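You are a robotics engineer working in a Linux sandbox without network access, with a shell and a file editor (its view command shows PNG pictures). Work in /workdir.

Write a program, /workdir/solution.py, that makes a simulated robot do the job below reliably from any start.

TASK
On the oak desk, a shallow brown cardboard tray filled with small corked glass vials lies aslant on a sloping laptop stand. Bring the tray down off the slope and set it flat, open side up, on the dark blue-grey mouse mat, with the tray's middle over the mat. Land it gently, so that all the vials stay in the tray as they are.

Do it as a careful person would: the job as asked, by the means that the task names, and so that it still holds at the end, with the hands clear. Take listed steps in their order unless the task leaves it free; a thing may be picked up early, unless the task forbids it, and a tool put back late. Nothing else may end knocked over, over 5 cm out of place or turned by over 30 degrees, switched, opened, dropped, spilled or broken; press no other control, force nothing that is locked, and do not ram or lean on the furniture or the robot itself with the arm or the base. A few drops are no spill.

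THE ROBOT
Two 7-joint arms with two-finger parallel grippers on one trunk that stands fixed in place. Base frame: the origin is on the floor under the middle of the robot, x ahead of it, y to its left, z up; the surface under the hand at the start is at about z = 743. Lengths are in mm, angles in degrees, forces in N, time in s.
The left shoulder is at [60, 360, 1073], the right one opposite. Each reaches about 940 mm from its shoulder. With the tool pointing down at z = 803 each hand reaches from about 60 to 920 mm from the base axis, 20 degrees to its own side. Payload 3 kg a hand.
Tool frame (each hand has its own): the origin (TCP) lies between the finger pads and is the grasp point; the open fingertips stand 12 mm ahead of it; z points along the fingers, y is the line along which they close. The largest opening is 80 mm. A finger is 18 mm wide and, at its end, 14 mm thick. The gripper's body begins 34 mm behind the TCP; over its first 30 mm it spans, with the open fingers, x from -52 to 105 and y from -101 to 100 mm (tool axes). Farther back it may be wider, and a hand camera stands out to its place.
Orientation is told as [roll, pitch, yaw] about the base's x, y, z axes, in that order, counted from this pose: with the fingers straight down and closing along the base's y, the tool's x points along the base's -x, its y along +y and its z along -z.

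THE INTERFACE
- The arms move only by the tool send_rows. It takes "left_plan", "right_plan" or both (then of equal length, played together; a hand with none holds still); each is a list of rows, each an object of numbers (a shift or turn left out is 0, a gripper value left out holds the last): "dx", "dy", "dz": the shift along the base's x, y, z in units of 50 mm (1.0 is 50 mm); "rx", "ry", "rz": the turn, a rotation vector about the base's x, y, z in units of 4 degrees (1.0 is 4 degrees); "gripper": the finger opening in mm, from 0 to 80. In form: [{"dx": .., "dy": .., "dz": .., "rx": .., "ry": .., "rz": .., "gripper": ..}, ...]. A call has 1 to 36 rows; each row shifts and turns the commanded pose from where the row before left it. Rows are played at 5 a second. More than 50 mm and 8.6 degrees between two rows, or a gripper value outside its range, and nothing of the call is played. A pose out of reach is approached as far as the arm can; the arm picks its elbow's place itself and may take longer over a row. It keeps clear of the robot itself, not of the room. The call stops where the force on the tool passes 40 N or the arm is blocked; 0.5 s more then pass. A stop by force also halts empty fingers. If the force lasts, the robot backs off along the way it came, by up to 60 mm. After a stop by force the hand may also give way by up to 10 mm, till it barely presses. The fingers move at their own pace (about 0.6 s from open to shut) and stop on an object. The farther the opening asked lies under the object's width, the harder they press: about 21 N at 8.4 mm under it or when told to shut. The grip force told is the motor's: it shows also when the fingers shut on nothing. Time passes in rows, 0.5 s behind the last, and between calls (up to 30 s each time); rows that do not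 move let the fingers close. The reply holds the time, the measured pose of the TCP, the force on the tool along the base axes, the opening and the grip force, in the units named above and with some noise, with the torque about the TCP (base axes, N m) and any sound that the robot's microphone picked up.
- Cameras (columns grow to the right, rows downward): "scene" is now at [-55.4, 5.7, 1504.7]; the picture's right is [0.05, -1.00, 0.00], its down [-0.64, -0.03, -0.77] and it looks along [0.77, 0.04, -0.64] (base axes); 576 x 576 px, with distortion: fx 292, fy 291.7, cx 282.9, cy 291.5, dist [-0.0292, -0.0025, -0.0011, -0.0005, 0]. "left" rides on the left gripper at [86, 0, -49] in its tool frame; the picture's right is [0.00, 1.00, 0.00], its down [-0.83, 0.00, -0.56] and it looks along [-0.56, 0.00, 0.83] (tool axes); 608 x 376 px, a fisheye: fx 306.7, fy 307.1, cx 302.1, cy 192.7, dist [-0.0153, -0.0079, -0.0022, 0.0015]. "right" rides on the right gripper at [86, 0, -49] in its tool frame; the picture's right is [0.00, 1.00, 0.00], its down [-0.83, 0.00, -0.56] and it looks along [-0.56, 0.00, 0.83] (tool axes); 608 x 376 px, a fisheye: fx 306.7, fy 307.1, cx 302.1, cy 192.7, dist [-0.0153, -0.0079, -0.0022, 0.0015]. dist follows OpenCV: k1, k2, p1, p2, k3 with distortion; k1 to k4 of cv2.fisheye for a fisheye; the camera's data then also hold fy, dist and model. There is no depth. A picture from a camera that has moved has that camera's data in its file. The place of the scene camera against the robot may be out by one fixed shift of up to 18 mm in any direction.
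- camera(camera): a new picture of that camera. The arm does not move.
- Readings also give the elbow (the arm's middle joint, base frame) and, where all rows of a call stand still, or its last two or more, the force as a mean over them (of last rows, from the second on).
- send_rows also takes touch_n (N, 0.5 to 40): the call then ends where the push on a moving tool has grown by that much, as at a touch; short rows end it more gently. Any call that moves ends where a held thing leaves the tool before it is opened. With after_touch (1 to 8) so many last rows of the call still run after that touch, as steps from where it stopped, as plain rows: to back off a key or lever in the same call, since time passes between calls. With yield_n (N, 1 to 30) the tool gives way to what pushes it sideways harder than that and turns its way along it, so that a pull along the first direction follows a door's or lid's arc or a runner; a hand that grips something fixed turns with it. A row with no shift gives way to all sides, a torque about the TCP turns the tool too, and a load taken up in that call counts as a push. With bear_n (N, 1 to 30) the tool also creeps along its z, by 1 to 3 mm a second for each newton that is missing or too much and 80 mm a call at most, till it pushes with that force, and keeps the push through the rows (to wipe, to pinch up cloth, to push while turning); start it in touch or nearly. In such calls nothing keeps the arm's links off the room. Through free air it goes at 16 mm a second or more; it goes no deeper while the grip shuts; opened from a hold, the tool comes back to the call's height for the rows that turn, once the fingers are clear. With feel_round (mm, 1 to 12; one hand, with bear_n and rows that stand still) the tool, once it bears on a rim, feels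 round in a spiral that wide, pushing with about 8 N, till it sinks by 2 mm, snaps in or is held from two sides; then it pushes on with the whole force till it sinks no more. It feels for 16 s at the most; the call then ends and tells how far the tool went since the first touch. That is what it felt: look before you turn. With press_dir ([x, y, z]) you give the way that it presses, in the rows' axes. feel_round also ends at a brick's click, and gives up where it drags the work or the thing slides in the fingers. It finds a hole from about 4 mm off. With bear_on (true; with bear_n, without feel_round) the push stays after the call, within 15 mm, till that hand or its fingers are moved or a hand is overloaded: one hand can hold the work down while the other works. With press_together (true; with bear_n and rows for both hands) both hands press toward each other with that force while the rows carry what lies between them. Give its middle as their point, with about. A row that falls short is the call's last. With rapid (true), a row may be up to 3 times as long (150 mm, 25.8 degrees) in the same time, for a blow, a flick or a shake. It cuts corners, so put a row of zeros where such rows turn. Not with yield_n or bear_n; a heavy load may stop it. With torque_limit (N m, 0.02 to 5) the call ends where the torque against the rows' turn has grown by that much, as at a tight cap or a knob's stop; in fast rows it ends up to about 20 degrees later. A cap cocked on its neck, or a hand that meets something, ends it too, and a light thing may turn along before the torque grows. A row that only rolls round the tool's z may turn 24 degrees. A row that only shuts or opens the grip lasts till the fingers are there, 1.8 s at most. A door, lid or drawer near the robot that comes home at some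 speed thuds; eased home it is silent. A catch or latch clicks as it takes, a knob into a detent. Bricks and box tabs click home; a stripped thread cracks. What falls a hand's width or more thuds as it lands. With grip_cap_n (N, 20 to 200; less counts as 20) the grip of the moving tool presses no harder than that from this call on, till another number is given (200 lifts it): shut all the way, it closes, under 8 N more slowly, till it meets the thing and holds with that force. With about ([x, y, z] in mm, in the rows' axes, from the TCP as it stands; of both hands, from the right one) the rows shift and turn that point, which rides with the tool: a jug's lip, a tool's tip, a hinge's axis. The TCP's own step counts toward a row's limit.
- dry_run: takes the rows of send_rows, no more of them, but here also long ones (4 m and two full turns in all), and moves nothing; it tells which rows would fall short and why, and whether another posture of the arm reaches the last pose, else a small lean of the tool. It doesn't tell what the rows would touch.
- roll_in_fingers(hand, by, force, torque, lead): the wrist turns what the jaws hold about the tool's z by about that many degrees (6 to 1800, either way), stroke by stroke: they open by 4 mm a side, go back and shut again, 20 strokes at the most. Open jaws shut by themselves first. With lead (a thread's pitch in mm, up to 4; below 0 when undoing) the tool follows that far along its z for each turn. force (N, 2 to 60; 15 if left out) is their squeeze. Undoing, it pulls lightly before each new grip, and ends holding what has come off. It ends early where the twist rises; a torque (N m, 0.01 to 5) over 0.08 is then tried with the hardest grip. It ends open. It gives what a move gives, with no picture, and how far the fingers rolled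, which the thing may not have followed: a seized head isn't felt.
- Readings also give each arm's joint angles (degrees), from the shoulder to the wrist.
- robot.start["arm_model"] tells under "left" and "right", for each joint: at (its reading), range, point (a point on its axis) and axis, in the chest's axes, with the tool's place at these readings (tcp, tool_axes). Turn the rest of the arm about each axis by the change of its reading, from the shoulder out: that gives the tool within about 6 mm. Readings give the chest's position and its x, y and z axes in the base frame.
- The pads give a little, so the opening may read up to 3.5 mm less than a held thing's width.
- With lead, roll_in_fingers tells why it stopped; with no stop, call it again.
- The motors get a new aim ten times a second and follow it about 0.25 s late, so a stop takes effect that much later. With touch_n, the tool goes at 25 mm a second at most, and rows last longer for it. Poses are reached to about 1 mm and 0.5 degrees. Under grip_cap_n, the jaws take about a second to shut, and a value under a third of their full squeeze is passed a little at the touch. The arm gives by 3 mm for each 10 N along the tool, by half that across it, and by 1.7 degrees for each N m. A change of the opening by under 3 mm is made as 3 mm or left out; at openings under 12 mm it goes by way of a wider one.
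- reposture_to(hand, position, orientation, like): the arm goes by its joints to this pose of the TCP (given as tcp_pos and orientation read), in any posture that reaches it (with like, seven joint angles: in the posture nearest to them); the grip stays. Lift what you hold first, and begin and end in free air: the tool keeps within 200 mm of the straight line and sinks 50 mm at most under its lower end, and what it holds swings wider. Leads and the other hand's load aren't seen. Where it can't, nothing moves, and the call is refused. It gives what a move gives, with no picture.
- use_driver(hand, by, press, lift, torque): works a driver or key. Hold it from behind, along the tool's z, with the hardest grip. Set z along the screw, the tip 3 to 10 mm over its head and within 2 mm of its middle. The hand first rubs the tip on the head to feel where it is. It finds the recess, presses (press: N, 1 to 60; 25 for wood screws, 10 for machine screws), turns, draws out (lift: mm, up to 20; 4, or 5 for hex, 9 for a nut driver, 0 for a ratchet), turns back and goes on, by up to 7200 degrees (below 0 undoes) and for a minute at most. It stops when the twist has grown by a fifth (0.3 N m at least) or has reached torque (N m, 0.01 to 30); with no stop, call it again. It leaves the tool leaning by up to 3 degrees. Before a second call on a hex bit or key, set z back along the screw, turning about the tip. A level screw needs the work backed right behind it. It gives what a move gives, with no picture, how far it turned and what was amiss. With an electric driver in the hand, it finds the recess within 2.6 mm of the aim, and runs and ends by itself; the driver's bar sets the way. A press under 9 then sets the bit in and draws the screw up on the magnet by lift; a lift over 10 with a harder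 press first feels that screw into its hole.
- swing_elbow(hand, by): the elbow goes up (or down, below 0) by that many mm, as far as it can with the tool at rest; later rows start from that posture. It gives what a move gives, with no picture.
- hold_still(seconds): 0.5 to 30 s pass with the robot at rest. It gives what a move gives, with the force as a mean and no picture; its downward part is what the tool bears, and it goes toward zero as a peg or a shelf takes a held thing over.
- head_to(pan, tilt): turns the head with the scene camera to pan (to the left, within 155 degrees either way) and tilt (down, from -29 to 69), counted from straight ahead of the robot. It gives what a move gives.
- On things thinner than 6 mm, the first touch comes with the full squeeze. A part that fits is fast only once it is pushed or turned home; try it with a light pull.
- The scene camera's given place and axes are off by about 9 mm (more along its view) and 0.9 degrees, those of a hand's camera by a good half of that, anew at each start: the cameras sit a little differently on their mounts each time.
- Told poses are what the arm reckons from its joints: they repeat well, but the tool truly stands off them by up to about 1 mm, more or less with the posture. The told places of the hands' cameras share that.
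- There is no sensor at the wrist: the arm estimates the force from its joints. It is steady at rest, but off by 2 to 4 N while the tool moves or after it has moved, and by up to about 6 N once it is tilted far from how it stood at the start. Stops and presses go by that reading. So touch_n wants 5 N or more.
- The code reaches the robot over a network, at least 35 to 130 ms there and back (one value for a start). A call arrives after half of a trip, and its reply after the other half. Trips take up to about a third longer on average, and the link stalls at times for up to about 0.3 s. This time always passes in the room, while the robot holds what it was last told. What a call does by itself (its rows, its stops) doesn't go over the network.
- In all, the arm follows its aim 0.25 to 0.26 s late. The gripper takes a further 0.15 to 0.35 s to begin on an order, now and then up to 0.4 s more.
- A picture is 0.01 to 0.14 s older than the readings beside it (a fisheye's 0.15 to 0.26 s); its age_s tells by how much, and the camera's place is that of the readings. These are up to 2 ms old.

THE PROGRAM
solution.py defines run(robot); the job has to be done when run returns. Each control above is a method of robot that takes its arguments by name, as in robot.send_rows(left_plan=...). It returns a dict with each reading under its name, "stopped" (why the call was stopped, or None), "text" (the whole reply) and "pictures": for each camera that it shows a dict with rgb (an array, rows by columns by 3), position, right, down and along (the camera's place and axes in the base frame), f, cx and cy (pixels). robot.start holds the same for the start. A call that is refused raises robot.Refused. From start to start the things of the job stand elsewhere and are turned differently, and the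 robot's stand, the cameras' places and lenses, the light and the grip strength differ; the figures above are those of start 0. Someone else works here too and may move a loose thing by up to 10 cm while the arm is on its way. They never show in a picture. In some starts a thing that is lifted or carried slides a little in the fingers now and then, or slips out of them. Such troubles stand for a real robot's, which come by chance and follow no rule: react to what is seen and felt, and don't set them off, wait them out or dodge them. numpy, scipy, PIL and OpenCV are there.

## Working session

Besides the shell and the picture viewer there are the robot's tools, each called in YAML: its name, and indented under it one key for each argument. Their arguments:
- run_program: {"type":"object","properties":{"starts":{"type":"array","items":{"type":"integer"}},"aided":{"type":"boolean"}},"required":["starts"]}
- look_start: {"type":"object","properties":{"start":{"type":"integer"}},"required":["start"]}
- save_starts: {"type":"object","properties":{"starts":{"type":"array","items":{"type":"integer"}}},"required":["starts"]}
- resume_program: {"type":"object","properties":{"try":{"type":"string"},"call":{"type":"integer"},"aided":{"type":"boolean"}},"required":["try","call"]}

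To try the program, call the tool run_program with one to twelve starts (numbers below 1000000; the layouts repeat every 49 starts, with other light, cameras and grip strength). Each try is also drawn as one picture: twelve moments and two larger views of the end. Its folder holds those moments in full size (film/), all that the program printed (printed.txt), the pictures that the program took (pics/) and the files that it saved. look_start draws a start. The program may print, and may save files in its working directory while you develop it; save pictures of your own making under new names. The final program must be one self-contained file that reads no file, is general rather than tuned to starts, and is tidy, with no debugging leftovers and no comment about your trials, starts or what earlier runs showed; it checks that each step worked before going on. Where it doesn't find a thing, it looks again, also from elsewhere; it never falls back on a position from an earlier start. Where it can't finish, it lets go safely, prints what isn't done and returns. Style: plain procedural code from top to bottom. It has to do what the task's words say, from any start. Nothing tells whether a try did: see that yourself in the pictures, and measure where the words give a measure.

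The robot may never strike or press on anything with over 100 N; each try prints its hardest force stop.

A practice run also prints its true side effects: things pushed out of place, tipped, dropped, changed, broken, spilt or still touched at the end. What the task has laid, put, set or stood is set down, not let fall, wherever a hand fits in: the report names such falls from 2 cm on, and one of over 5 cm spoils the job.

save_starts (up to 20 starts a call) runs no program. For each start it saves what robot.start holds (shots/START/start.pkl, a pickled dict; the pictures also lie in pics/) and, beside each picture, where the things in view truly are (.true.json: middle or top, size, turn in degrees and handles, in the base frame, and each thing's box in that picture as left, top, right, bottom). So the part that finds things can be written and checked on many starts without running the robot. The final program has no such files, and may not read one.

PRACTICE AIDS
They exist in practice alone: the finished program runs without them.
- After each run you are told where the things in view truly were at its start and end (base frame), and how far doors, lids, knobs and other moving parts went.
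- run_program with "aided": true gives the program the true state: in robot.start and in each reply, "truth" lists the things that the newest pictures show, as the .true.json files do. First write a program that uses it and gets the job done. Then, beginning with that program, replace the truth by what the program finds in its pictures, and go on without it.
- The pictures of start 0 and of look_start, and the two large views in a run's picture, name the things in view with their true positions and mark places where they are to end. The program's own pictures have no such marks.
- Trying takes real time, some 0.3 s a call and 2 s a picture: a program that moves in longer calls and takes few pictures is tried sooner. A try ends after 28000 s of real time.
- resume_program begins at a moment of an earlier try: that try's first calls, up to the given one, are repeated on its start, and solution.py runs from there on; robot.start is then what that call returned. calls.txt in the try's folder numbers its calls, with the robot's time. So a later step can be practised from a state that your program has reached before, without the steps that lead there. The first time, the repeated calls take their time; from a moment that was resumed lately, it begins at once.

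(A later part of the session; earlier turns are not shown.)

```bash
cd /workdir && cat main.py
```

```text
"""Carry the tray of vials from the laptop stand to the mouse mat, with both hands.

The tray and the mat are found by fitting their edges in the scene and hand
cameras. The right hand pinches the wall that faces the mat, the left hand the
low wall; where one of them cannot reach, the other first draws the tray nearer.

Tray frame: origin in the middle of the rim, x toward the mat, y up the slope.
"""
import cv2
import numpy as np
from scipy.ndimage import gaussian_filter1d
from scipy.spatial.transform import Rotation

HANDS = ('left', 'right')
UP = np.array([0., 0., 1.])
TOOL_DOWN = np.diag([-1., 1., -1.])
PARK = {'left': np.array([330., 430., 1280.]), 'right': np.array([330., -430., 1280.])}
HAND_CAMERA = np.array([86., 0., -49.])
NEAR_REACH, FAR_REACH = 240, 697    # shoulder to wrist
ROBOT_FRONT = 156                   # x of the front edge of the robot's own table
WALL = 4.                           # thickness of the cardboard
BITE = 10.                          # the TCP grips this far below the rim
ATTEMPTS = 8
GAP = 14                            # finger opening on the way over a wall

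# All that the pictures tell is one vector: tray pose (place, slope, roll, yaw) and size,
# mat pose (place, yaw) and size, and how each camera sits on its mount (shift, turn).
TRAY, SIZE, MAT, MAT_SIZE = slice(0, 6), slice(6, 9), slice(9, 13), slice(13, 15)
MOUNT = {'scene': slice(15, 21), 'left': slice(21, 27), 'right': slice(27, 33)}
NOMINAL = np.r_[np.zeros(6), 330, 420, 40, 0, 0, 745, 0, 270, 300, np.zeros(18)]
SPREAD = np.r_[25, 25, 12, 1.5, 1.5, 3, 16, 20, 2.5, 20, 20, 8, 3, 6, 6,
               10, 12, 14, .6, .6, .6, [.5, .7, 1.2, .35, .35, .35] * 2]
LIES = ((10, 128), (0, 40))         # slope and rim height on the stand, and on the desk
GLANCES = ((0, 0, 200), (15, -6, 120), (-15, -6, 280))  # head's pan and tilt, hand cameras' stand-off
OFFSETS = np.arange(-48, 48.1, .5)  # pixels searched across an edge
CONTRAST = .04                      # change of log colour per pixel at a faint edge

now = {}      # latest readings
world = {}    # 'x': the vector above, 'cov': its covariance; more in look
holding = {}  # hand: its grip on the tray
missed = []   # grips that did not work
dice = np.random.default_rng(0)


class Trouble(Exception):
    """A step did not work."""


# ---------------------------------------------------------------- geometry

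def turn(degrees):
    return Rotation.from_rotvec(degrees, degrees=True).as_matrix()


def turn_between(start, end):
    return Rotation.from_matrix(end @ start.T).as_rotvec(degrees=True)


def euler(angles):
    return Rotation.from_euler('xyz', angles, degrees=True).as_matrix()


def tray_pose(x):
    return x[:3].copy(), euler(x[3:6])


def tool_pose(hand):
    return np.array(now[hand + '_tcp_pos'], float), euler(now[hand + '_orientation']) @ TOOL_DOWN


def rectangle(size, count=12):
    """Points round a level rectangle."""
    corners = np.array([[1, 1], [-1, 1], [-1, -1], [1, -1], [1, 1]]) * size[:2] / 2
    flat = np.vstack([np.linspace(a, b, count) for a, b in zip(corners, corners[1:])])
    return np.c_[flat, np.zeros(len(flat))]


def depth_inside(points, centre, axes, size):
    """How far each point lies inside a rectangle; below zero outside."""
    return (size[:2] / 2 - abs((points - centre) @ axes)[..., :2]).min(-1)


# ---------------------------------------------------------------- pictures

def prepare(pic, camera):
    tones = cv2.GaussianBlur(np.log(np.asarray(pic['rgb'], np.float32) + 12), (0, 0), .7)
    pic = dict(pic, camera=camera, tones=tones, red=tones[..., 0] - tones[..., 2],
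               axes=np.column_stack([pic['right'], pic['down'], pic['along']]))
    if camera in HANDS:
        pic.update(tool=tool_pose(camera), opening=now[camera + '_opening'])
    return pic


def picture(robot, camera):
    return prepare(robot.camera(camera=camera)['pictures'][camera], camera)


def camera_pose(x, pic):
    mount, axes = x[MOUNT[pic['camera']]], pic['axes']
    pivot = pic['tool'][0] if 'tool' in pic else np.array(pic['position'])
    askew = axes @ turn(mount[3:]) @ axes.T
    return pivot + askew @ (pic['position'] - pivot) + axes @ mount[:3], askew @ axes


def project(x, pic, points):
    eye, axes = camera_pose(x, pic)
    a, b, z = np.moveaxis((points - eye) @ axes, -1, 0)
    k = pic['dist']
    if pic['model'] == 'fisheye':
        r = np.hypot(a, b) + 1e-9
        angle = np.minimum(np.arctan2(r, z), 1.5)
        scale = angle * np.polyval([k[3], k[2], k[1], k[0], 1], angle ** 2) / r
        a, b = a * scale, b * scale
    else:
        u, v = (np.clip(c / np.maximum(z, 1), -1.6, 1.6) for c in (a, b))
        r = u * u + v * v
        scale = np.polyval([k[4], k[1], k[0], 1], r)
        a = u * scale + 2 * k[2] * u * v + k[3] * (r + 2 * u * u)
        b = v * scale + 2 * k[3] * u * v + k[2] * (r + 2 * v * v)
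    return np.stack([pic['f'] * a + pic['cx'], pic['fy'] * b + pic['cy']], -1)


def sample(image, pixels):
    count = pixels.size // 2
    grid = np.resize(pixels.astype(np.float32), (count // 1024 + 1, 1024, 2))
    values = cv2.remap(image, grid, None, cv2.INTER_LINEAR, borderMode=cv2.BORDER_REPLICATE)
    return values.reshape(-1, *image.shape[2:])[:count].reshape(pixels.shape[:-1] + image.shape[2:])


def in_picture(pic, pixels):
    height, width = pic['red'].shape
    u, v = pixels[..., 0], pixels[..., 1]
    inside = (u > 3) & (u < width - 4) & (v > 3) & (v < height - 4)
    if pic['model'] == 'fisheye':
        inside &= np.hypot(u - pic['cx'], v - pic['cy']) < width / 2 - 3
    return inside


def behind_fingers(x, pic, points):
    if 'tool' not in pic:
        return np.zeros(points.shape[:-1], bool)
    (tcp, axes), eye = pic['tool'], camera_pose(x, pic)[0]
    start, ray = (eye - tcp) @ axes, (points - eye) @ axes
    hit = start + ray * (9 - start[0]) / np.minimum(ray[..., :1], -1e-6)
    return (hit[..., 2] < 12) & (abs(hit[..., 1]) > pic['opening'] / 2 - 10)


def behind_tray(x, pic, points):
    (centre, axes), eye = tray_pose(x), camera_pose(x, pic)[0]
    start, ray = (eye - centre) @ axes, (points - eye) @ axes
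    hits = [start + ray * (z - start[2]) / np.minimum(ray[..., 2:], -1e-6) for z in (0, -x[8])]
    return (abs(np.array(hits)[..., :2]) < x[6:8] / 2 + 8).all(-1).any(0)


def on_fingers(pic, shifts, spots):
    """Brightness at these spots (out from the pad's face, along the finger) of both fingers, for each camera shift."""
    spots = np.array([(9, side * (pic['opening'] / 2 + y), z) for side in (1, -1) for y, z in spots])
    points = pic['tool'][0] + spots @ pic['tool'][1].T - (shifts @ pic['axes'].T)[:, None]
    return sample(pic['tones'].mean(-1), project(NOMINAL, pic, points)).reshape(len(shifts), 2, -1)


def camera_shift(pic):
    """How far a hand camera is off its place, from where it sees the white fingers and their black pads."""
    shift = np.zeros(3)
    for step, count, d in ((1.2, np.array([13, 13, 23]), 1.2), (.3, np.array([5, 5, 8]), .5)):
        along = np.linspace(-6.5 + d, 8.2 - d, 6)
        pad = [(y, z) for y in (2, 5, 9.1 - d) for z in along]
        white = [(y, z) for y in (9.1 + d, 14.2 - d) for z in along]
        white += [(y + .62 * k, -7.3 - k) for y in (8.4 + d, 15.6 - d) for k in (1, 4, 7)]
        shifts = shift + step * (np.indices(2 * count + 1).reshape(3, -1).T - count)
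        light, dark = on_fingers(pic, shifts, white), on_fingers(pic, shifts, pad)
        shift = shifts[(light.mean(2) - dark.mean(2) - 2 * light.std(2) - 2 * dark.std(2)).sum(1).argmax()]
    return shift


# ---------------------------------------------------------------- rough search

def find_rectangles(x, pic, origin, reach, yaws, slope, size, drops, slack, looks):
    """The best rectangles near origin, as (score, centre, yaw), by their edges and their filling.

    The outline is looked for at each of drops below the plane. Each of looks is an
    image and the share of the rectangle over which its mean adds to the score.
    """
    cell = 4.
    count = int((reach + max(size) * .65) / cell)
    across, along = np.meshgrid(*[cell * np.arange(-count, count + 1)] * 2)
    cells = np.rint(np.array(size) / cell).astype(int)
    found = []
    for yaw in yaws:
        axes = euler([slope, 0, yaw])
        plane = origin + across[..., None] * axes[:, 0] + along[..., None] * axes[:, 1]
        lines = [0, 0]
        for drop in drops:
            pixels = project(x, pic, plane - drop * axes[:, 2])
            seen, tones = in_picture(pic, pixels), sample(pic['tones'], pixels)
            for i in (0, 1):
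                order = 1 - 2 * i
                change = cv2.blur(np.gradient(tones, axis=1 - i) * seen[..., None], (1, 17)[::order])
                power = edge_strength(change) ** 2
                line = cv2.blur(power / (power + CONTRAST ** 2), (1, cells[1 - i] - 19)[::order])
                lines[i] = lines[i] + (line - .7 * cv2.blur(line, (11, 1)[::order])) / len(drops)
        score = sum(cv2.blur(sample(image, pixels) * seen, tuple(map(int, cells * share))) for image, share in looks)
        for i in (0, 1):
            line = cv2.dilate(lines[i], np.ones((1, 2 * int(slack / cell) + 1)[::1 - 2 * i])).clip(0) ** .5
            score = score + np.roll(line, cells[i] // 2, 1 - i) + np.roll(line, -(cells[i] // 2), 1 - i)
        best = np.unravel_index((score * (np.hypot(across, along) < reach)).argmax(), score.shape)
        found.append((score[best], plane[best], yaw))
    distinct = []
    for one in sorted(found, key=lambda f: -f[0]):
        if all(np.linalg.norm(one[1] - other[1]) > 50 or abs(one[2] - other[2]) > 9 for other in distinct):
            distinct.append(one)
    return distinct[:3]


def mat_guesses(x, pic, origin, reach):
    """Vectors with the mat wherever a patch of its size is less red than all round it."""
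    looks = [(-10 * pic['red'], .95), (10 * pic['red'], 1.3)]
    found = find_rectangles(x, pic, origin, reach, range(0, 180, 4), 0, x[MAT_SIZE], [0], 12, looks)
    return [(score, np.r_[x[:9], centre, yaw, x[13:]]) for score, centre, yaw in found]


def tray_guesses(x, pic, wood, grey):
    """Vectors with the tray wherever a brown box near the mat has spots in its middle."""
    ground = cv2.morphologyEx(pic['red'], cv2.MORPH_CLOSE, np.ones((9, 9)))
    brown = np.clip((ground - grey) / (wood - grey) * 3 - 1.2, 0, 1)
    spots = np.clip((ground - pic['red']) / (wood - grey) * 5, 0, 1) * brown
    looks = [(2 * brown, 1), (4 * spots, .6), (-3 * spots, .9)]
    eye, guesses = camera_pose(x, pic)[0], []
    for slope, height in LIES:
        origin = x[9:12] + UP * height
        for score, centre, yaw in find_rectangles(x, pic, origin, 580, range(-200, -16, 4), slope,
                                                  x[6:8], [0, x[8] - 2], 22, looks):
            centre = eye + (centre - eye) * (origin[2] - eye[2]) / (centre[2] - eye[2])
            guesses.append((score, np.r_[centre, slope, 0, yaw, x[6:]]))
    return [guess for _, guess in sorted(guesses, key=lambda g: -g[0])]


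def wood_and_grey(x, pic):
    """The redness of the desk round the mat, and of the mat."""
    ring = rectangle(x[MAT_SIZE]) @ turn(UP * x[12]).T
    outside, inside = (sample(pic['red'], project(x, pic, x[9:12] + ring * k)) for k in (1.3, .6))
    return float(np.percentile(outside, 65)), float(np.median(inside))


def clutter_behind_mat(x, pic):
    """Points of the desk behind the mat where something dark stands."""
    across, along = np.meshgrid(np.arange(-240, 101, 5.), np.arange(120, 400, 5.))
    points = x[9:12] + np.dstack([across, along, 0 * along]) @ turn(UP * x[5]).T
    light = sample(pic['tones'][..., 0], project(x, pic, points))
    dark = (light < cv2.morphologyEx(light, cv2.MORPH_CLOSE, np.ones((35, 35))) - .45) & ~behind_tray(x, pic, points)
    dark &= depth_inside(points, x[9:12], turn(UP * x[12]), x[MAT_SIZE]) < -12
    return points[cv2.morphologyEx(dark.astype(np.uint8), cv2.MORPH_OPEN, np.ones((2, 2))) > 0]


# ---------------------------------------------------------------- edge fit

def edge_strength(change):
    """Size of a change of log colour; a change of hue counts more than one of light."""
    a, b, c = np.moveaxis(change, -1, 0)
    return np.sqrt(np.maximum(5 * (a * a + b * b + c * c) / 3 - 4 * ((a + b + c) / 3) ** 2, 0))


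def model_edges(x, pic, thing):
    """Edges that face the camera, as (side, start, end, sign of the step in light going out).

    A point is three shares of the thing's size and an offset in mm.
    """
    centre, axes = tray_pose(x)
    eye = (camera_pose(x, pic)[0] - centre) @ axes
    edges = []
    for side, out in enumerate(np.array([[1., 0, 0], [0, 1, 0], [-1, 0, 0], [0, -1, 0]])):
        lines = [(0, 0, 1)]
        if thing == 'tray':
            beyond = eye @ out - abs(out) @ x[SIZE] / 2
            lines = [(0, 0, 0), (WALL, 0, int('tool' in pic))]
            lines += [(0, 1, 0)] * int(beyond > .12 * eye[2])
            lines += [(WALL, 1, -1)] * int(beyond < -WALL - .12 * eye[2])
        for inset, low, sign in lines:
            start, end = (np.r_[out / 2 + k * np.cross(UP, out) - UP * low, inset * (UP * low - out)]
                          for k in (-.48, .48))
            edges.append((side, start, end, sign))
    return edges


def model_points(x, thing, marks):
    if thing == 'mat':
        return x[9:12] + marks[..., :3] * [x[13], x[14], 0] @ turn(UP * x[12]).T
    centre, axes = tray_pose(x)
    return centre + (marks[..., :3] * x[SIZE] + marks[..., 3:]) @ axes.T


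def edge_pieces(x, pic, thing):
    """Cut the edges in view into pieces: for each its side, how it moves with x, and the edges across it."""
    marks, sides, signs = [], [], []
    share = np.linspace(0, 1, 150)
    for side, start, end, sign in model_edges(x, pic, thing):
        points = model_points(x, thing, start + share[:, None] * (end - start))
        pixels = project(x, pic, points)
        seen = in_picture(pic, pixels) & ~behind_fingers(x, pic, points)
        if thing == 'mat':
            seen &= ~behind_tray(x, pic, points)
        run = np.r_[0, np.cumsum(np.linalg.norm(np.diff(pixels, axis=0), axis=1) * seen[1:] * seen[:-1])]
        count = int(run[-1] / (40 if 'tool' in pic else 24) + .5)
        at = np.interp(np.linspace(0, run[-1], 12 * count + 2)[1:-1], run, share)
        marks += list((start + at[:, None] * (end - start)).reshape(count, 12, 6))
        sides += [side] * count
        signs += [sign] * count
    if not marks:
        return np.zeros(0), np.zeros((0, len(x))), np.zeros((0, len(OFFSETS)))
    marks = np.array(marks)
    pixels, *nudged = [project(y, pic, model_points(y, thing, marks)) for y in [x, *(x + .01 * np.eye(len(x)))]]
    normals = np.gradient(pixels, axis=1)[..., ::-1] * [-1, 1]
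    normals /= np.linalg.norm(normals, axis=-1, keepdims=True)
    slopes = ((np.array(nudged) - pixels) * normals).sum(-1).mean(-1).T / .01
    grid = pixels[:, :, None] + normals[:, :, None] * OFFSETS[:, None]
< truncated lines 317-441 >
...f opening is not None:
            plans[hand][0]['gripper'] = opening
    for i in range(0, len(plans[hand]), 36):
        now.update(robot.send_rows(**{h + '_plan': rows[i:i + 36] for h, rows in plans.items()}, **options))
        if now['stopped']:
            raise Trouble('a move was stopped: %s' % now['stopped'])
    for hand, path in paths.items():
        tcp, axes = tool_pose(hand)
        if np.linalg.norm(tcp - path[-1][0]) > 8 or np.linalg.norm(turn_between(axes, path[-1][1])) > 4:
            raise Trouble('the %s hand fell short' % hand)


def move(robot, goals, pace=30, **options):
    """Move empty hands in straight lines, turning the way that the last joint allows."""
    legs, count = {}, 1
    for hand, (goal, goal_axes) in goals.items():
        tcp, axes = tool_pose(hand)
        spin = heading(robot, hand, goal, goal_axes)[0] - heading(robot, hand, tcp, axes)[0]
        lean = turn_between(turn(UP * spin) @ axes, goal_axes)
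        legs[hand] = tcp, axes, goal - tcp, spin, lean
        count = max(count, np.linalg.norm(goal - tcp) / pace, (abs(spin) + np.linalg.norm(lean)) / 5.3)
    play(robot, {hand: [(tcp + shift * u, turn(lean * u) @ turn(UP * spin * u) @ axes) for u in eased(count)]
                 for hand, (tcp, axes, shift, spin, lean) in legs.items()}, **options)


def park(robot, hands):
    move(robot, {hand: (PARK[hand], TOOL_DOWN) for hand in hands}, opening=80)


def view_pose(robot, hand, target, back):
    """A pose above the desk from which the hand's camera looks at target."""
    foot = shoulder(robot, hand) * [1, 1, 0]
    way = target * [1, 1, 0] - foot
    far = np.linalg.norm(way)
    way /= far
    eye = foot + way * np.clip(far - back, 330, 620) + UP * (NOMINAL[11] + 440)
    lean = np.degrees(np.arctan2((target - eye) @ way, eye[2] - target[2])) - 30
    axes = turn(np.cross(way, UP) * lean) @ turn(UP * np.degrees(np.arctan2(way[1], way[0]))) @ TOOL_DOWN
    return eye - axes @ HAND_CAMERA, axes


def has_wall(hand):
    return 2 < now[hand + '_opening'] < 7 and now[hand + '_grasp_force'] > 8


def carry(robot, shift, spin=np.zeros(3), pace=12, **options):
    """Shift the held tray, and turn it about its middle."""
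    centre, axes = tray_pose(world['x'])
    count = np.clip(max(np.linalg.norm(shift) / pace, np.linalg.norm(spin) / 1.2), 2, 34)
    before = {hand: tool_pose(hand) for hand in holding}
    try:
        play(robot, {hand: [(centre + shift * u + turn(spin * u) @ (tcp - centre), turn(spin * u) @ tool)
                            for u in eased(count)] for hand, (tcp, tool) in before.items()}, **options)
    finally:
        turned = turn(np.mean([turn_between(before[h][1], tool_pose(h)[1]) for h in before], 0))
        centre = np.mean([tool_pose(h)[0] + turned @ (centre - before[h][0]) for h in before], 0)
        world['x'][TRAY] = np.r_[centre, Rotation.from_matrix(turned @ axes).as_euler('xyz', degrees=True)]
    if not all(map(has_wall, holding)):
        raise Trouble('the tray slipped from a hand')


# ---------------------------------------------------------------- planning

def grip_pose(tray, grip):
    """Tool pose for a grip: the wall, the place along it, and the way along it that the camera stands."""
    (centre, axes), (wall, at, way), size = tray, grip, world['x'][SIZE]
    if wall == 'side':
        spot, run = [(size[0] - WALL) / 2, at, -BITE], axes[:, 1] * way
    else:
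        spot, run = [at, (WALL - size[1]) / 2, -BITE], axes[:, 0] * way
    return centre + axes @ spot, np.column_stack([run, np.cross(run, axes[:, 2]), -axes[:, 2]])


def grips_for(robot, hand):
    """The grips for carrying, best first: near the ends of the walls there are no vials and the load is balanced."""
    x = world['x']
    if hand == 'right':
        return [('side', at, 1) for at in np.arange(x[7] / 2 - 80, 25, -10)]
    twist = heading(robot, hand, *grip_pose((x[9:12], tray_pose(x)[1]), ('low', 0, 1)))
    start = heading(robot, hand, *grip_pose(tray_pose(x), ('low', 0, 1)))
    way = 1 if max(twist[1], start[1]) < 152 and abs(twist[0] - start[0]) < 90 else -1
    return [('low', at, way) for at in np.arange(80 - 30 * way - x[6] / 2, -15, 15)]


def in_reach(robot, hand, tray, grips, spare=0):
    return [grip for grip in grips
            if NEAR_REACH < stretch(robot, hand, *grip_pose(tray, grip)) < FAR_REACH - spare]


def pull_for(robot, hand):
    """The shortest pull along the stand that gives this hand a good grip; the far edge stays on the stand."""
    centre, axes = tray_pose(world['x'])
    way = axes[:, 0] - axes[:, 1] * (.16 if hand == 'left' else 0)
    most = world['x'][6] / 2 + 80 - (centre - world['start'][:3]) @ axes[:, 0]
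    for far in np.linspace(0, max(most, 0), 25):
        if in_reach(robot, hand, (centre + way * far, axes), grips_for(robot, hand)[:2], spare=10):
            break
    return way * far


def landing(robot):
    """Middle of the rim and spin of the tray for a landing near the mat's middle, in reach and clear of all else."""
    x = world['x']
    (centre, axes), size = tray_pose(x), x[SIZE]
    desk, clutter = turn(UP * world['start'][5]), world['clutter']
    stand = world['start'][:3] + rectangle(size - [50, 60, 0]) @ desk.T
    things = np.vstack([stand, clutter])
    held = [(hand, (tool_pose(hand)[0] - centre) @ axes, axes.T @ tool_pose(hand)[1]) for hand in holding]
    options = []
    for spin in range(-30, 31, 5):
        sloping = axes @ turn(UP * spin)
        level = turn(levelling(sloping)) @ sloping
        for offset in np.indices((21, 21)).reshape(2, -1).T * 10 - 100:
            goal = x[9:12] + desk @ [*offset, size[2]]
            faults = [40 - depth_inside(goal, x[9:12], turn(UP * x[12]), x[MAT_SIZE]),
                      depth_inside(things, goal, level, size).max(initial=-99) + 18,
                      ROBOT_FRONT + 18 - (goal[0] - abs(level[0, :2]) @ size[:2] / 2)]
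            for hand, spot, tool in held:
                camera = goal + level @ (spot + tool @ HAND_CAMERA)
                faults.append(45 - np.linalg.norm((clutter - camera)[:, :2], axis=1).min(initial=99))
                for middle, lie in ((goal, level), (above(goal), sloping)):
                    far = stretch(robot, hand, middle + lie @ spot, lie @ tool)
                    twist = heading(robot, hand, middle + lie @ spot, lie @ tool)[1]
                    faults += [NEAR_REACH - far, far - FAR_REACH, 3 * (twist - 157)]
            options.append((np.hypot(*offset) + 1.2 * abs(spin) + 8 * max(0, *faults), goal, spin))
    return min(options, key=lambda option: option[0])[1:]


def levelling(axes):
    """The least turn that makes the tray level."""
    pivot = np.cross(axes[:, 2], UP)
    return pivot / (np.linalg.norm(pivot) + 1e-9) * np.degrees(np.arccos(min(axes[2, 2], 1)))


def above(goal):
    """The point over goal in the plane of the tray's rim."""
    centre, axes = tray_pose(world['x'])
    return goal + UP * ((centre - goal) @ axes[:, 2]) / axes[2, 2]


# ---------------------------------------------------------------- steps of the job

def look(robot, back):
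    """Find the mat and the tray in the scene picture, then look closer with each hand. Tells whether it worked.

    The first look also notes where the tray started, and so its stand, and what else is on the desk.
    """
    scene = picture(robot, 'scene')
    if 'start' in world:
        x, colours = np.r_[NOMINAL[:9], world['x'][9:15], NOMINAL[15:]], world['colours']
    else:
        score, x = mat_guesses(NOMINAL, scene, np.array([600, 0, NOMINAL[11]]), 550)[0]
        if score < 4.5:
            return False
        colours = wood_and_grey(x, scene)
    guesses, pics = tray_guesses(x, scene, *colours)[:4], [scene]
    if 'start' in world:
        guesses.append(world['x'].copy())
    for hand in HANDS:
        move(robot, {hand: view_pose(robot, hand, guesses[0][:3], back)})
        pics.append(picture(robot, hand))
        park(robot, [hand])
        shift = camera_shift(pics[-1])
        for guess in guesses:
            guess[MOUNT[hand]] = np.r_[shift, 0, 0, 0]
    x, cov, matches = max((fit(guess, np.diag(SPREAD ** 2), pics) for guess in guesses),
                          key=lambda result: quality(result[2]['tray']))
    if min(quality([sides]) for sides in matches['tray'][1:]) < .5:
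        return False
    world.update(x=x, cov=cov)
    if 'start' not in world:
        world.update(start=x.copy(), colours=colours, clutter=clutter_behind_mat(x, scene))
    return True


def survey(robot):
    park(robot, HANDS)
    pan, tilt = robot.start['head pan, tilt']
    for left, down, back in GLANCES:
        now.update(robot.head_to(pan=pan + left, tilt=tilt + down))
        if look(robot, back):
            return
    raise Trouble('the tray and the mat were not both found')


def take(robot, hand, grips, doubt):
    """Pinch a wall with the first of these grips that is in reach, steering by the hand's camera on the way down."""
    grips = sorted(grips, key=lambda g: sum(g[0] == m[0] and abs(g[1] - m[1]) < 15 for m in missed))
    for height, opening, mm, degrees in ((140, 80, 4 * doubt, .8 * doubt), (45, GAP, 1.5, .3)):
        grips = in_reach(robot, hand, tray_pose(world['x']), grips)
        if not grips:
            raise Trouble('the tray is out of reach of the %s hand' % hand)
        tcp, axes = grip_pose(tray_pose(world['x']), grips[0])
        inward = (shoulder(robot, hand) - tcp) * [1, 1, 0] * (.035 if height > 100 else 0)
        move(robot, {hand: (tcp - axes[:, 2] * height + inward, axes)}, opening=opening)
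        if not track([picture(robot, hand)], mm, degrees):
            raise Trouble('the tray is not where it was')
    missed.append(grips[0])
    move(robot, {hand: grip_pose(tray_pose(world['x']), grips[0])}, pace=6, touch_n=8)
    now.update(robot.send_rows(**{hand + '_plan': [{'gripper': 0}]}))
    if not has_wall(hand):
        raise Trouble('the %s hand did not get the wall' % hand)
    holding[hand] = missed.pop()


def let_go(robot, hands):
    """Open just enough, and draw the fingers straight up out of the tray."""
    now.update(robot.send_rows(**{hand + '_plan': [{'gripper': max(GAP, min(now[hand + '_opening'], 80))}]
                                  for hand in hands}))
    goals = {}
    for hand in hands:
        holding.pop(hand, None)
        tcp, axes = tool_pose(hand)
        goals[hand] = tcp - axes[:, 2] * 70, axes
    move(robot, goals, pace=12)
    move(robot, {hand: (tcp + UP * 80 + (shoulder(robot, hand) - tcp) * [.04, .04, 0], axes)
                 for hand, (tcp, axes) in goals.items()})


def pull(robot, other):
    """Ease the held wall up and draw the tray along the stand, if the other hand needs that."""
    tray, shift = tray_pose(world['x']), pull_for(robot, other)
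    if np.linalg.norm(shift) > 5 and not in_reach(robot, other, tray, grips_for(robot, other)[:4], spare=4):
        carry(robot, tray[1][:, 2] * 5)
        carry(robot, shift)


def take_with_both_hands(robot, doubt):
    if 'right' not in holding:
        grips = grips_for(robot, 'right')
        if not holding and not in_reach(robot, 'right', tray_pose(world['x']), grips, spare=4):
            take(robot, 'left', [('side', grips[0][1] - far, -1) for far in range(185, 260, 10)], 1)
        if holding:
            pull(robot, 'right')
        take(robot, 'right', grips, doubt if holding else 1)
    if 'left' in holding and holding['left'][0] == 'side':
        let_go(robot, ['left'])
    if 'left' not in holding:
        pull(robot, 'left')
        take(robot, 'left', grips_for(robot, 'left'), doubt)


def feel_down(robot, most):
    """Lower each holding hand in small steps until the tray bears it."""
    free = {hand: now[hand + '_ft_force'][2] for hand in holding}
    going = list(holding)
    for _ in range(int(most / 1.5)):
        play(robot, {hand: [tool_pose(hand), (tool_pose(hand)[0] - UP * 1.5, tool_pose(hand)[1])] for hand in going})
        going = [hand for hand in holding if now[hand + '_ft_force'][2] - free[hand] < 6.5]
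        if not going:
            return
    raise Trouble('the tray did not touch down')


def bring_to_mat(robot):
    """Lift the tray, carry it over the mat in its own plane, level it on the way down and land it."""
    track_mat([picture(robot, 'scene'), picture(robot, 'right')])
    carry(robot, UP * 18)
    for _ in range(3):
        goal, spin = landing(robot)
        centre, axes = tray_pose(world['x'])
        mat = world['x'][9:12].copy()
        carry(robot, above(goal) - centre, axes[:, 2] * spin)
        pics = [picture(robot, camera) for camera in ('scene', 'right', 'left')]
        track(pics[1:], 4, 1.5)
        track_mat(pics[:2])
        if np.linalg.norm(world['x'][9:12] - mat) < 15:
            break
    centre, axes = tray_pose(world['x'])
    carry(robot, goal + UP * 12 - centre, levelling(axes), pace=7)
    feel_down(robot, 30)
    world['x'][2] = world['x'][11] + world['x'][8]
    let_go(robot, HANDS)
    pics = [picture(robot, hand) for hand in HANDS]
    park(robot, HANDS)
    if not track(pics, 4, 1.5):
        raise Trouble('the tray is not where it was set down')
    track_mat([picture(robot, 'scene'), pics[1]])


def is_on_mat():
    x = world['x']
    centre, axes = tray_pose(x)
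    return (np.linalg.norm(levelling(axes)) < 3 and abs(centre[2] - x[8] - x[11]) < 12
            and depth_inside(centre, x[9:12], turn(UP * x[12]), x[MAT_SIZE]) > 15)


def back_off(robot):
    """Lift every hand clear that is down at the tray without holding it."""
    idle = [hand for hand in HANDS if not (hand in holding and has_wall(hand))]
    low = [hand for hand in idle if hand in holding or tool_pose(hand)[0][2] < world['x'][2] + 100]
    if low:
        let_go(robot, low)


def put_down(robot):
    """Set the tray back on its stand, or on the desk if it is already below the stand's top, and let go."""
    centre = tray_pose(world['x'])[0]
    if centre[2] > world['start'][2] - 30:
        carry(robot, world['start'][:3] + UP * 10 - centre)
    feel_down(robot, 130)
    let_go(robot, list(holding))


def run(robot):
    now.update(robot.start)
    failures = 0
    for attempt in range(ATTEMPTS + 1):
        try:
            if 'x' in world:
                back_off(robot)
            if holding and (failures > 2 or attempt >= ATTEMPTS - 1):
                put_down(robot)
            if attempt >= ATTEMPTS - 1:
                break
            if not holding:
                failures = 0
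                survey(robot)
            if holding or not is_on_mat():
                take_with_both_hands(robot, doubt=2 + 2 * failures)
                bring_to_mat(robot)
            if is_on_mat():
                print('The tray lies flat on the mouse mat.')
                return
        except (Trouble, robot.Refused) as trouble:
            print('Trouble:', trouble)
            failures += 1
    print('Not done: the tray is not flat on the mouse mat.')
```

```bash
cd /workdir && cat dev_tail.py && cat summ.py && cat dv.py && cat build.sh && ls runs
```

```text
# ======================================================== development logging
import pickle, time, traceback
_LOG = []; _TR = {}
np.set_printoptions(precision=1, suppress=True, linewidth=200)
class _Spy:
    def __init__(s, r): s.r = r; s.start = r.start; s.Refused = r.Refused; s.note(r.start)
    def note(s, q):
        if q.get('truth'):
            _TR['all'] = q['truth']; _TR.update({t['name']: t for t in q['truth']})
    def __getattr__(s, k):
        f = getattr(s.r, k)
        def g(*a, **kw):
            q = f(*a, **kw)
            if isinstance(q, dict): s.note(q)
            return q
        return g
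def _err():
    t = _TR.get('cardboard tray'); m = _TR.get('mouse mat'); x = world['x']
    if not t: return ''
    c, T = tray_pose(x); d = (c - T[:, 2] * x[8] / 2 - t['centre']) @ T
    return 'e%s y%.0f s%s m%s' % (np.round(d).astype(int), (x[5] - t['yaw'] + 180) % 360 - 180, np.round(x[SIZE] - t['size']).astype(int), np.round(x[9:12] - m['centre'] - UP * 1.5).astype(int) if m else '')
_picture = picture
def picture(robot, camera):
    p = _picture(robot, camera)
    _LOG.append(dict({k: v for k, v in p.items() if k not in ('tones', 'red')}, truth=_TR.get('all'), t=now['t'], x=world['x'].copy() if 'x' in world else None, cov=world.get('cov'), holding=dict(holding)))
    return p
_Q = []
_fit = fit
def fit(*a):
    r = _fit(*a); _Q.append(r); return r
_OUT = []
def _say(*a): _OUT.append(' '.join(map(str, a)))
def _wrap(name, after):
    f = globals()[name]
    def g(*a, **kw):
        _Q.clear()
        try: r = f(*a, **kw)
        except Trouble as e:
            _say('!', name, 't%.0f' % now['t'], e, [['%.2f' % quality([s]) for s in q[2]['tray']] for q in _Q]); raise
        _say(name, 't%.0f' % now['t'], after(r, *a)); return r
    globals()[name] = g
_wrap('look', lambda r, *a: '%s %s %s' % (r, _err() if r else '', ' '.join('/'.join('%d' % (100 * quality([s])) for s in q[2]['tray']) for q in _Q)))
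_wrap('track', lambda r, *a: '%s q%.2f sides %s tilt %s' % (_err(), quality(_Q[-1][2]['tray']), [[round(float(s.mean()), 1) if len(s) > 2 else '-' for s in p] for p in _Q[-1][2]['tray']], world['x'][3:5]))
_wrap('track_mat', lambda r, *a: '%s %s' % (_err(), [round(float(sum(s.sum() for p in q[2]['mat'] for s in p))) for q in _Q]))
_wrap('take', lambda r, robot, hand, *a: '%s %s o%.1f/%.0f F%s' % (hand, [v if isinstance(v, str) else int(v) for v in holding[hand]], now[hand + '_opening'], now[hand + '_grasp_force'], np.array(now[hand + '_ft_force'])))
_wrap('pull_for', lambda r, *a: np.linalg.norm(r).round())
_wrap('landing', lambda r, *a: '%s spin %d' % (((r[0] - world['x'][9:12]) @ turn(UP * world['start'][5]))[:2], r[1]))
_wrap('feel_down', lambda r, *a: [(round(float(now[h + '_tcp_pos'][2] - world['x'][11] - world['x'][8] + BITE), 1), round(now[h + '_ft_force'][2]), round(now[h + '_joint angles'][3])) for h in holding])
_run = run
def run(robot):
    spy = _Spy(robot); t = time.time(); first = dict(_TR)
    try: _run(spy)
    except Exception: _say(traceback.format_exc()); print(traceback.format_exc()[-300:])
    finally:
        _LOG.append(dict(camera='none', start={k: v for k, v in robot.start.items()}, x=world.get('x')))
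        pickle.dump(_LOG, open('log.pkl', 'wb')); open('dev.txt', 'w').write('\n'.join(_OUT) + '\n')
import sys,glob,re,numpy as np
for r in sorted(glob.glob('runs/%s_*'%sys.argv[1])):
    L=open(r+'/dev.txt').read().splitlines(); o=[]; prev=''
    for l in L:
        w=l.split()
        if not w: continue
        if w[0]=='look': o.append('look'+w[2][0]+' '+max(re.findall(r'\d+/\d+/\d+',l) or ['0'],key=lambda s:sum(map(int,s.split('/')))))
        if w[0]=='take': o.append('%s%s:%s %s q%s'%(w[2][0],re.search(r"'(\w)",l)[1],w[4][:-1],(re.search(r'e\[.*?\]',prev) or [''])[0][1:],re.search(r'q0(\.\d+)',prev)[1]))
        if w[0]=='pull_for' and float(w[2]): o.append('pull%d'%float(w[2]))
        if w[0]=='landing': o.append('land'+re.sub(r'[ .]+',' ',' '.join(w[2:])))
        if w[0]=='feel_down': o.append('feel'+''.join(w[2:]))
        if w[0]=='!': o.append(l[:90])
        prev=l
    q=[float(v) for v in re.findall(r' q(0\.\d+)',' '.join(L))]
    n=int(r.split('start')[1]); print(n,'L%d'%(n%49),' | '.join(o),'minq',min(q or [0]))
import sys,pickle,glob,time; sys.path.insert(0,'/workdir')
import main; from main import *
from PIL import Image
cv2.setNumThreads(1)
np.set_printoptions(precision=1,suppress=True,linewidth=200)
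def prep(p):
    c=p.get('cam',p.get('camera')); q=prepare(p,'scene'); q['camera']=c; return q
def log(r):
    L=pickle.load(open('/workdir/runs/'+r+'/log.pkl','rb'))
    return [prep(p) for p in L if 'rgb' in p]
def from_truth(tr,x=None):
    tr={t['name']:t for t in tr}; x=NOMINAL.copy() if x is None else x.copy(); t=tr['cardboard tray']; m=tr.get('mouse mat')
    x[3:6]=10.2 if t['tilt']>5 else 0,0,t['yaw']; x[SIZE]=t['size']; x[:3]=t['centre']+euler(x[3:6])[:,2]*x[8]/2
    if m: x[MAT]=*(m['centre']+UP*1.5),m['yaw']; x[MAT_SIZE]=m['size'][:2]
    return x
def draw(x,pic,scale=2):
    im=cv2.resize((255*(pic['rgb']/255.)**.6).astype(np.uint8),None,fx=scale,fy=scale,interpolation=cv2.INTER_CUBIC)
    for t in ('tray','mat'):
        for side,a,b,sg in model_edges(x,pic,t):
            P=model_points(x,t,a+np.linspace(0,1,50)[:,None]*(b-a)); ok=in_picture(pic,project(x,pic,P))&~behind_fingers(x,pic,P)
            if t=='mat': ok&=~behind_tray(x,pic,P)
            col=(255,255,0) if t=='mat' else [[(255,0,0),(0,255,0)],[(255,0,255),(0,255,255)]][int(a[2]<0)][int(abs(a[3:5]).sum()>0)]
            for p in project(x,pic,P)[ok]: cv2.circle(im,tuple(np.rint((p+.5)*scale-.5).astype(int).tolist()),1,col,-1)
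    if 'tool' in pic:
        g=pic['opening']/2
        for s in (1,-1):
            for q in ((8.5,g+9.1,9.6),(8.5,g+9.1,-5.7),(8.5,g,9.6)):
                p=project(x,pic,pic['tool'][0]+pic['tool'][1]@(np.array(q)*[1,s,1])); cv2.circle(im,tuple(np.rint((p+.5)*scale-.5).astype(int).tolist()),3,(255,128,0),-1)
    return im
def show(ims,nc=2):
    h=max(i.shape[0] for i in ims); w=max(i.shape[1] for i in ims); W=np.zeros((h*((len(ims)+nc-1)//nc),w*nc,3),np.uint8)
    for k,i in enumerate(ims): W[h*(k//nc):h*(k//nc)+i.shape[0],w*(k%nc):w*(k%nc)+i.shape[1]]=i
    Image.fromarray(W).save('/tmp/a.png')
#!/bin/sh
cd /workdir; cat main.py dev_tail.py > solution.py; python -m py_compile solution.py
004_start2
005_start2
006_start0
006_start1
006_start2
006_start3
006_start4
006_start5
007_start0
008_start2
009_start10
009_start20
009_start46
010_start10
010_start11
010_start19
010_start23
010_start33
010_start9
011_start147
011_start157
011_start180
011_start193
012_start152
012_start153
012_start157
012_start174
012_start183
012_start188
012_start190
012_start195
```

```bash
cd /workdir && sed -n 315,445p main.py
```

```text
    grid = pixels[:, :, None] + normals[:, :, None] * OFFSETS[:, None]
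    change = np.gradient(sample(pic['tones'], grid), .5, axis=2) * in_picture(pic, grid)[..., None]
    change = np.sort(change, axis=1)[:, 3:9].mean(1)
    if thing == 'mat':
        strength = np.maximum(change[..., 0] - change[..., 2], 0) / 2
    else:
        strength = edge_strength(change) * np.where(change.mean(-1) * np.c_[signs] < 0, .5, 1)
    peak = (strength > np.roll(strength, 1, 1)) & (strength >= np.roll(strength, -1, 1))
    return np.array(sides), slopes, peak * strength ** 2 / (strength ** 2 + CONTRAST ** 2)


def settle(slopes, peaks, prior, tries=60):
    """The step, in spreads about prior, that lays most pieces on edges; annealed from many beginnings.

    Returns the step, its information matrix and how well each piece then matches.
    """
    widths = [8, 5.5, 4, 2.8, 2, 1.4, 1, .8]
    bells = [np.exp(-(OFFSETS[:, None] - OFFSETS) ** 2 / (2 * width ** 2)) for width in widths]
    tables = [(width, peaks @ bell + 1e-6, peaks * OFFSETS @ bell) for width, bell in zip(widths, bells)]
    merit = np.minimum(gaussian_filter1d(peaks, 1.6, axis=1) * 4, 1)
    rows, unit = np.arange(len(peaks)), np.eye(len(prior))

    def columns(steps):
        return np.clip(np.rint((steps @ slopes.T - OFFSETS[0]) * 2), 0, len(OFFSETS) - 1).astype(int)

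    top = None
    for first in (0, 2, 3, 4, 2, 3, 4):
        noise = dice.normal(size=(tries, len(prior)))
        if top is None:
            steps = noise * np.linspace(0, 1, tries)[:, None]
        else:
            stiff = unit + slopes.T @ slopes * len(prior) / (len(rows) + 1) / (2 * widths[first]) ** 2
            steps = top[1] + noise @ np.linalg.cholesky(np.linalg.inv(stiff)).T
        for width, mass, moment in tables[first:]:
            for _ in range(3):
                at = rows, columns(steps)
                weights = 2 * mass[at] / (mass[at] + .3) / width ** 2
                information = (slopes.T * weights[:, None]) @ slopes + unit
                pull = (weights * moment[at] / mass[at]) @ slopes + prior
                steps = np.linalg.solve(information, pull[..., None])[..., 0]
        match = merit[rows, columns(steps)]
        scores = 2 * match.sum(1) - ((steps - prior) ** 2).sum(1) / 2
        i = scores.argmax()
        if top is None or scores[i] > top[0]:
            top = scores[i], steps[i], information[i], match[i]
    return top[1:]


def fit(guess, cov, pics):
    """Fit the vector to the pictures. Returns it, its covariance and, by thing, picture and side, the matches."""
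    root, x = np.linalg.cholesky(cov), guess.copy()
    views = [(thing, i) for thing in ('tray', 'mat') for i in range(len(pics))]
    for _ in range(3):
        sides, slopes, peaks = zip(*[edge_pieces(x, pics[i], thing) for thing, i in views])
        step, information, match = settle(np.vstack(slopes) @ root, np.vstack(peaks), np.linalg.solve(root, guess - x))
        x = x + root @ step
    matches = {'tray': [], 'mat': []}
    for (thing, _), side, part in zip(views, sides, np.split(match, np.cumsum([len(s) for s in sides]))):
        matches[thing].append([part[side == k] for k in range(4)])
    return x, root @ np.linalg.inv(information) @ root.T, matches


def quality(matches):
    """Mean match of all pieces in these pictures."""
    pieces = np.concatenate([side for sides in matches for side in sides])
    return pieces.sum() / (len(pieces) + 1)


def loosened(mm, degrees):
    """The covariance, given that the tray may have shifted and turned by about so much."""
    return world['cov'] + np.diag(np.r_[[mm] * 3, [degrees] * 3, 1, 1, .3, 2, 2, .5, .5, 0, 0, np.zeros(18)] ** 2)


def track(pics, mm, degrees):
    """Update the tray's pose from pictures that show it about where it should be; tells whether they do."""
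    x, cov, matches = fit(world['x'], loosened(mm, degrees), pics)
    found = quality(matches['tray']) > .48
    if found:
        world.update(x=x, cov=cov)
    return found


def track_mat(pics):
    """Follow the mat if another place explains its edges clearly better."""
    x, cov = world['x'], loosened(1, .2)
    wide = cov + np.diag(np.r_[np.zeros(9), 15, 15, 0, 3, np.zeros(20)] ** 2)
    fits = [fit(x, cov, pics)]
    fits += [fit(guess, wide, pics) for pic in pics for _, guess in mat_guesses(x, pic, x[9:12], 130)[:2]]
    found = [sum(side.sum() for sides in matches['mat'] for side in sides) for _, _, matches in fits]
    if max(found) > 1.3 * found[0] + 3:
        world.update(zip(('x', 'cov'), fits[np.argmax(found)]))


# ---------------------------------------------------------------- arm motion

def shoulder(robot, hand):
    return np.array(robot.start['chest position']) + robot.start['arm_model'][hand]['point'][1]


def stretch(robot, hand, tcp, axes):
    """Distance from the shoulder to the wrist, which lies 207 mm behind the TCP and 88 mm to its side."""
    span = tcp - 207 * axes[:, 2] - shoulder(robot, hand)
    along = span @ axes[:, 2]
    return np.hypot(along, np.linalg.norm(span - along * axes[:, 2]) - 88)


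def heading(robot, hand, tcp, axes):
    """The tool's yaw, unwound to the last joint's range, and how far that is from the range's middle."""
    span = tcp - shoulder(robot, hand)
    middle = np.degrees(np.arctan2(span[1], span[0])) + (-45 if hand == 'left' else 45)
    twist = (np.degrees(np.arctan2(-axes[0, 1], axes[1, 1])) - middle + 180) % 360 - 180
    return middle + twist, abs(twist)


def eased(count):
    return (1 - np.cos(np.linspace(0, np.pi, int(np.ceil(count)) + 1))) / 2


def play(robot, paths, opening=None, **options):
    """Send each hand along its list of poses, and check that it got there."""
    plans = {}
    for hand, path in paths.items():
        steps = [np.r_[(b[0] - a[0]) / 50, turn_between(a[1], b[1]) / 4] for a, b in zip(path, path[1:])]
        plans[hand] = [dict(zip(('dx', 'dy', 'dz', 'rx', 'ry', 'rz'), map(float, step)))
                       for step in steps + [np.zeros(6)] * 2]
        if opening is not None:
            plans[hand][0]['gripper'] = opening
    for i in range(0, len(plans[hand]), 36):
        now.update(robot.send_rows(**{h + '_plan': rows[i:i + 36] for h, rows in plans.items()}, **options))
        if now['stopped']:
            raise Trouble('a move was stopped: %s' % now['stopped'])
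```

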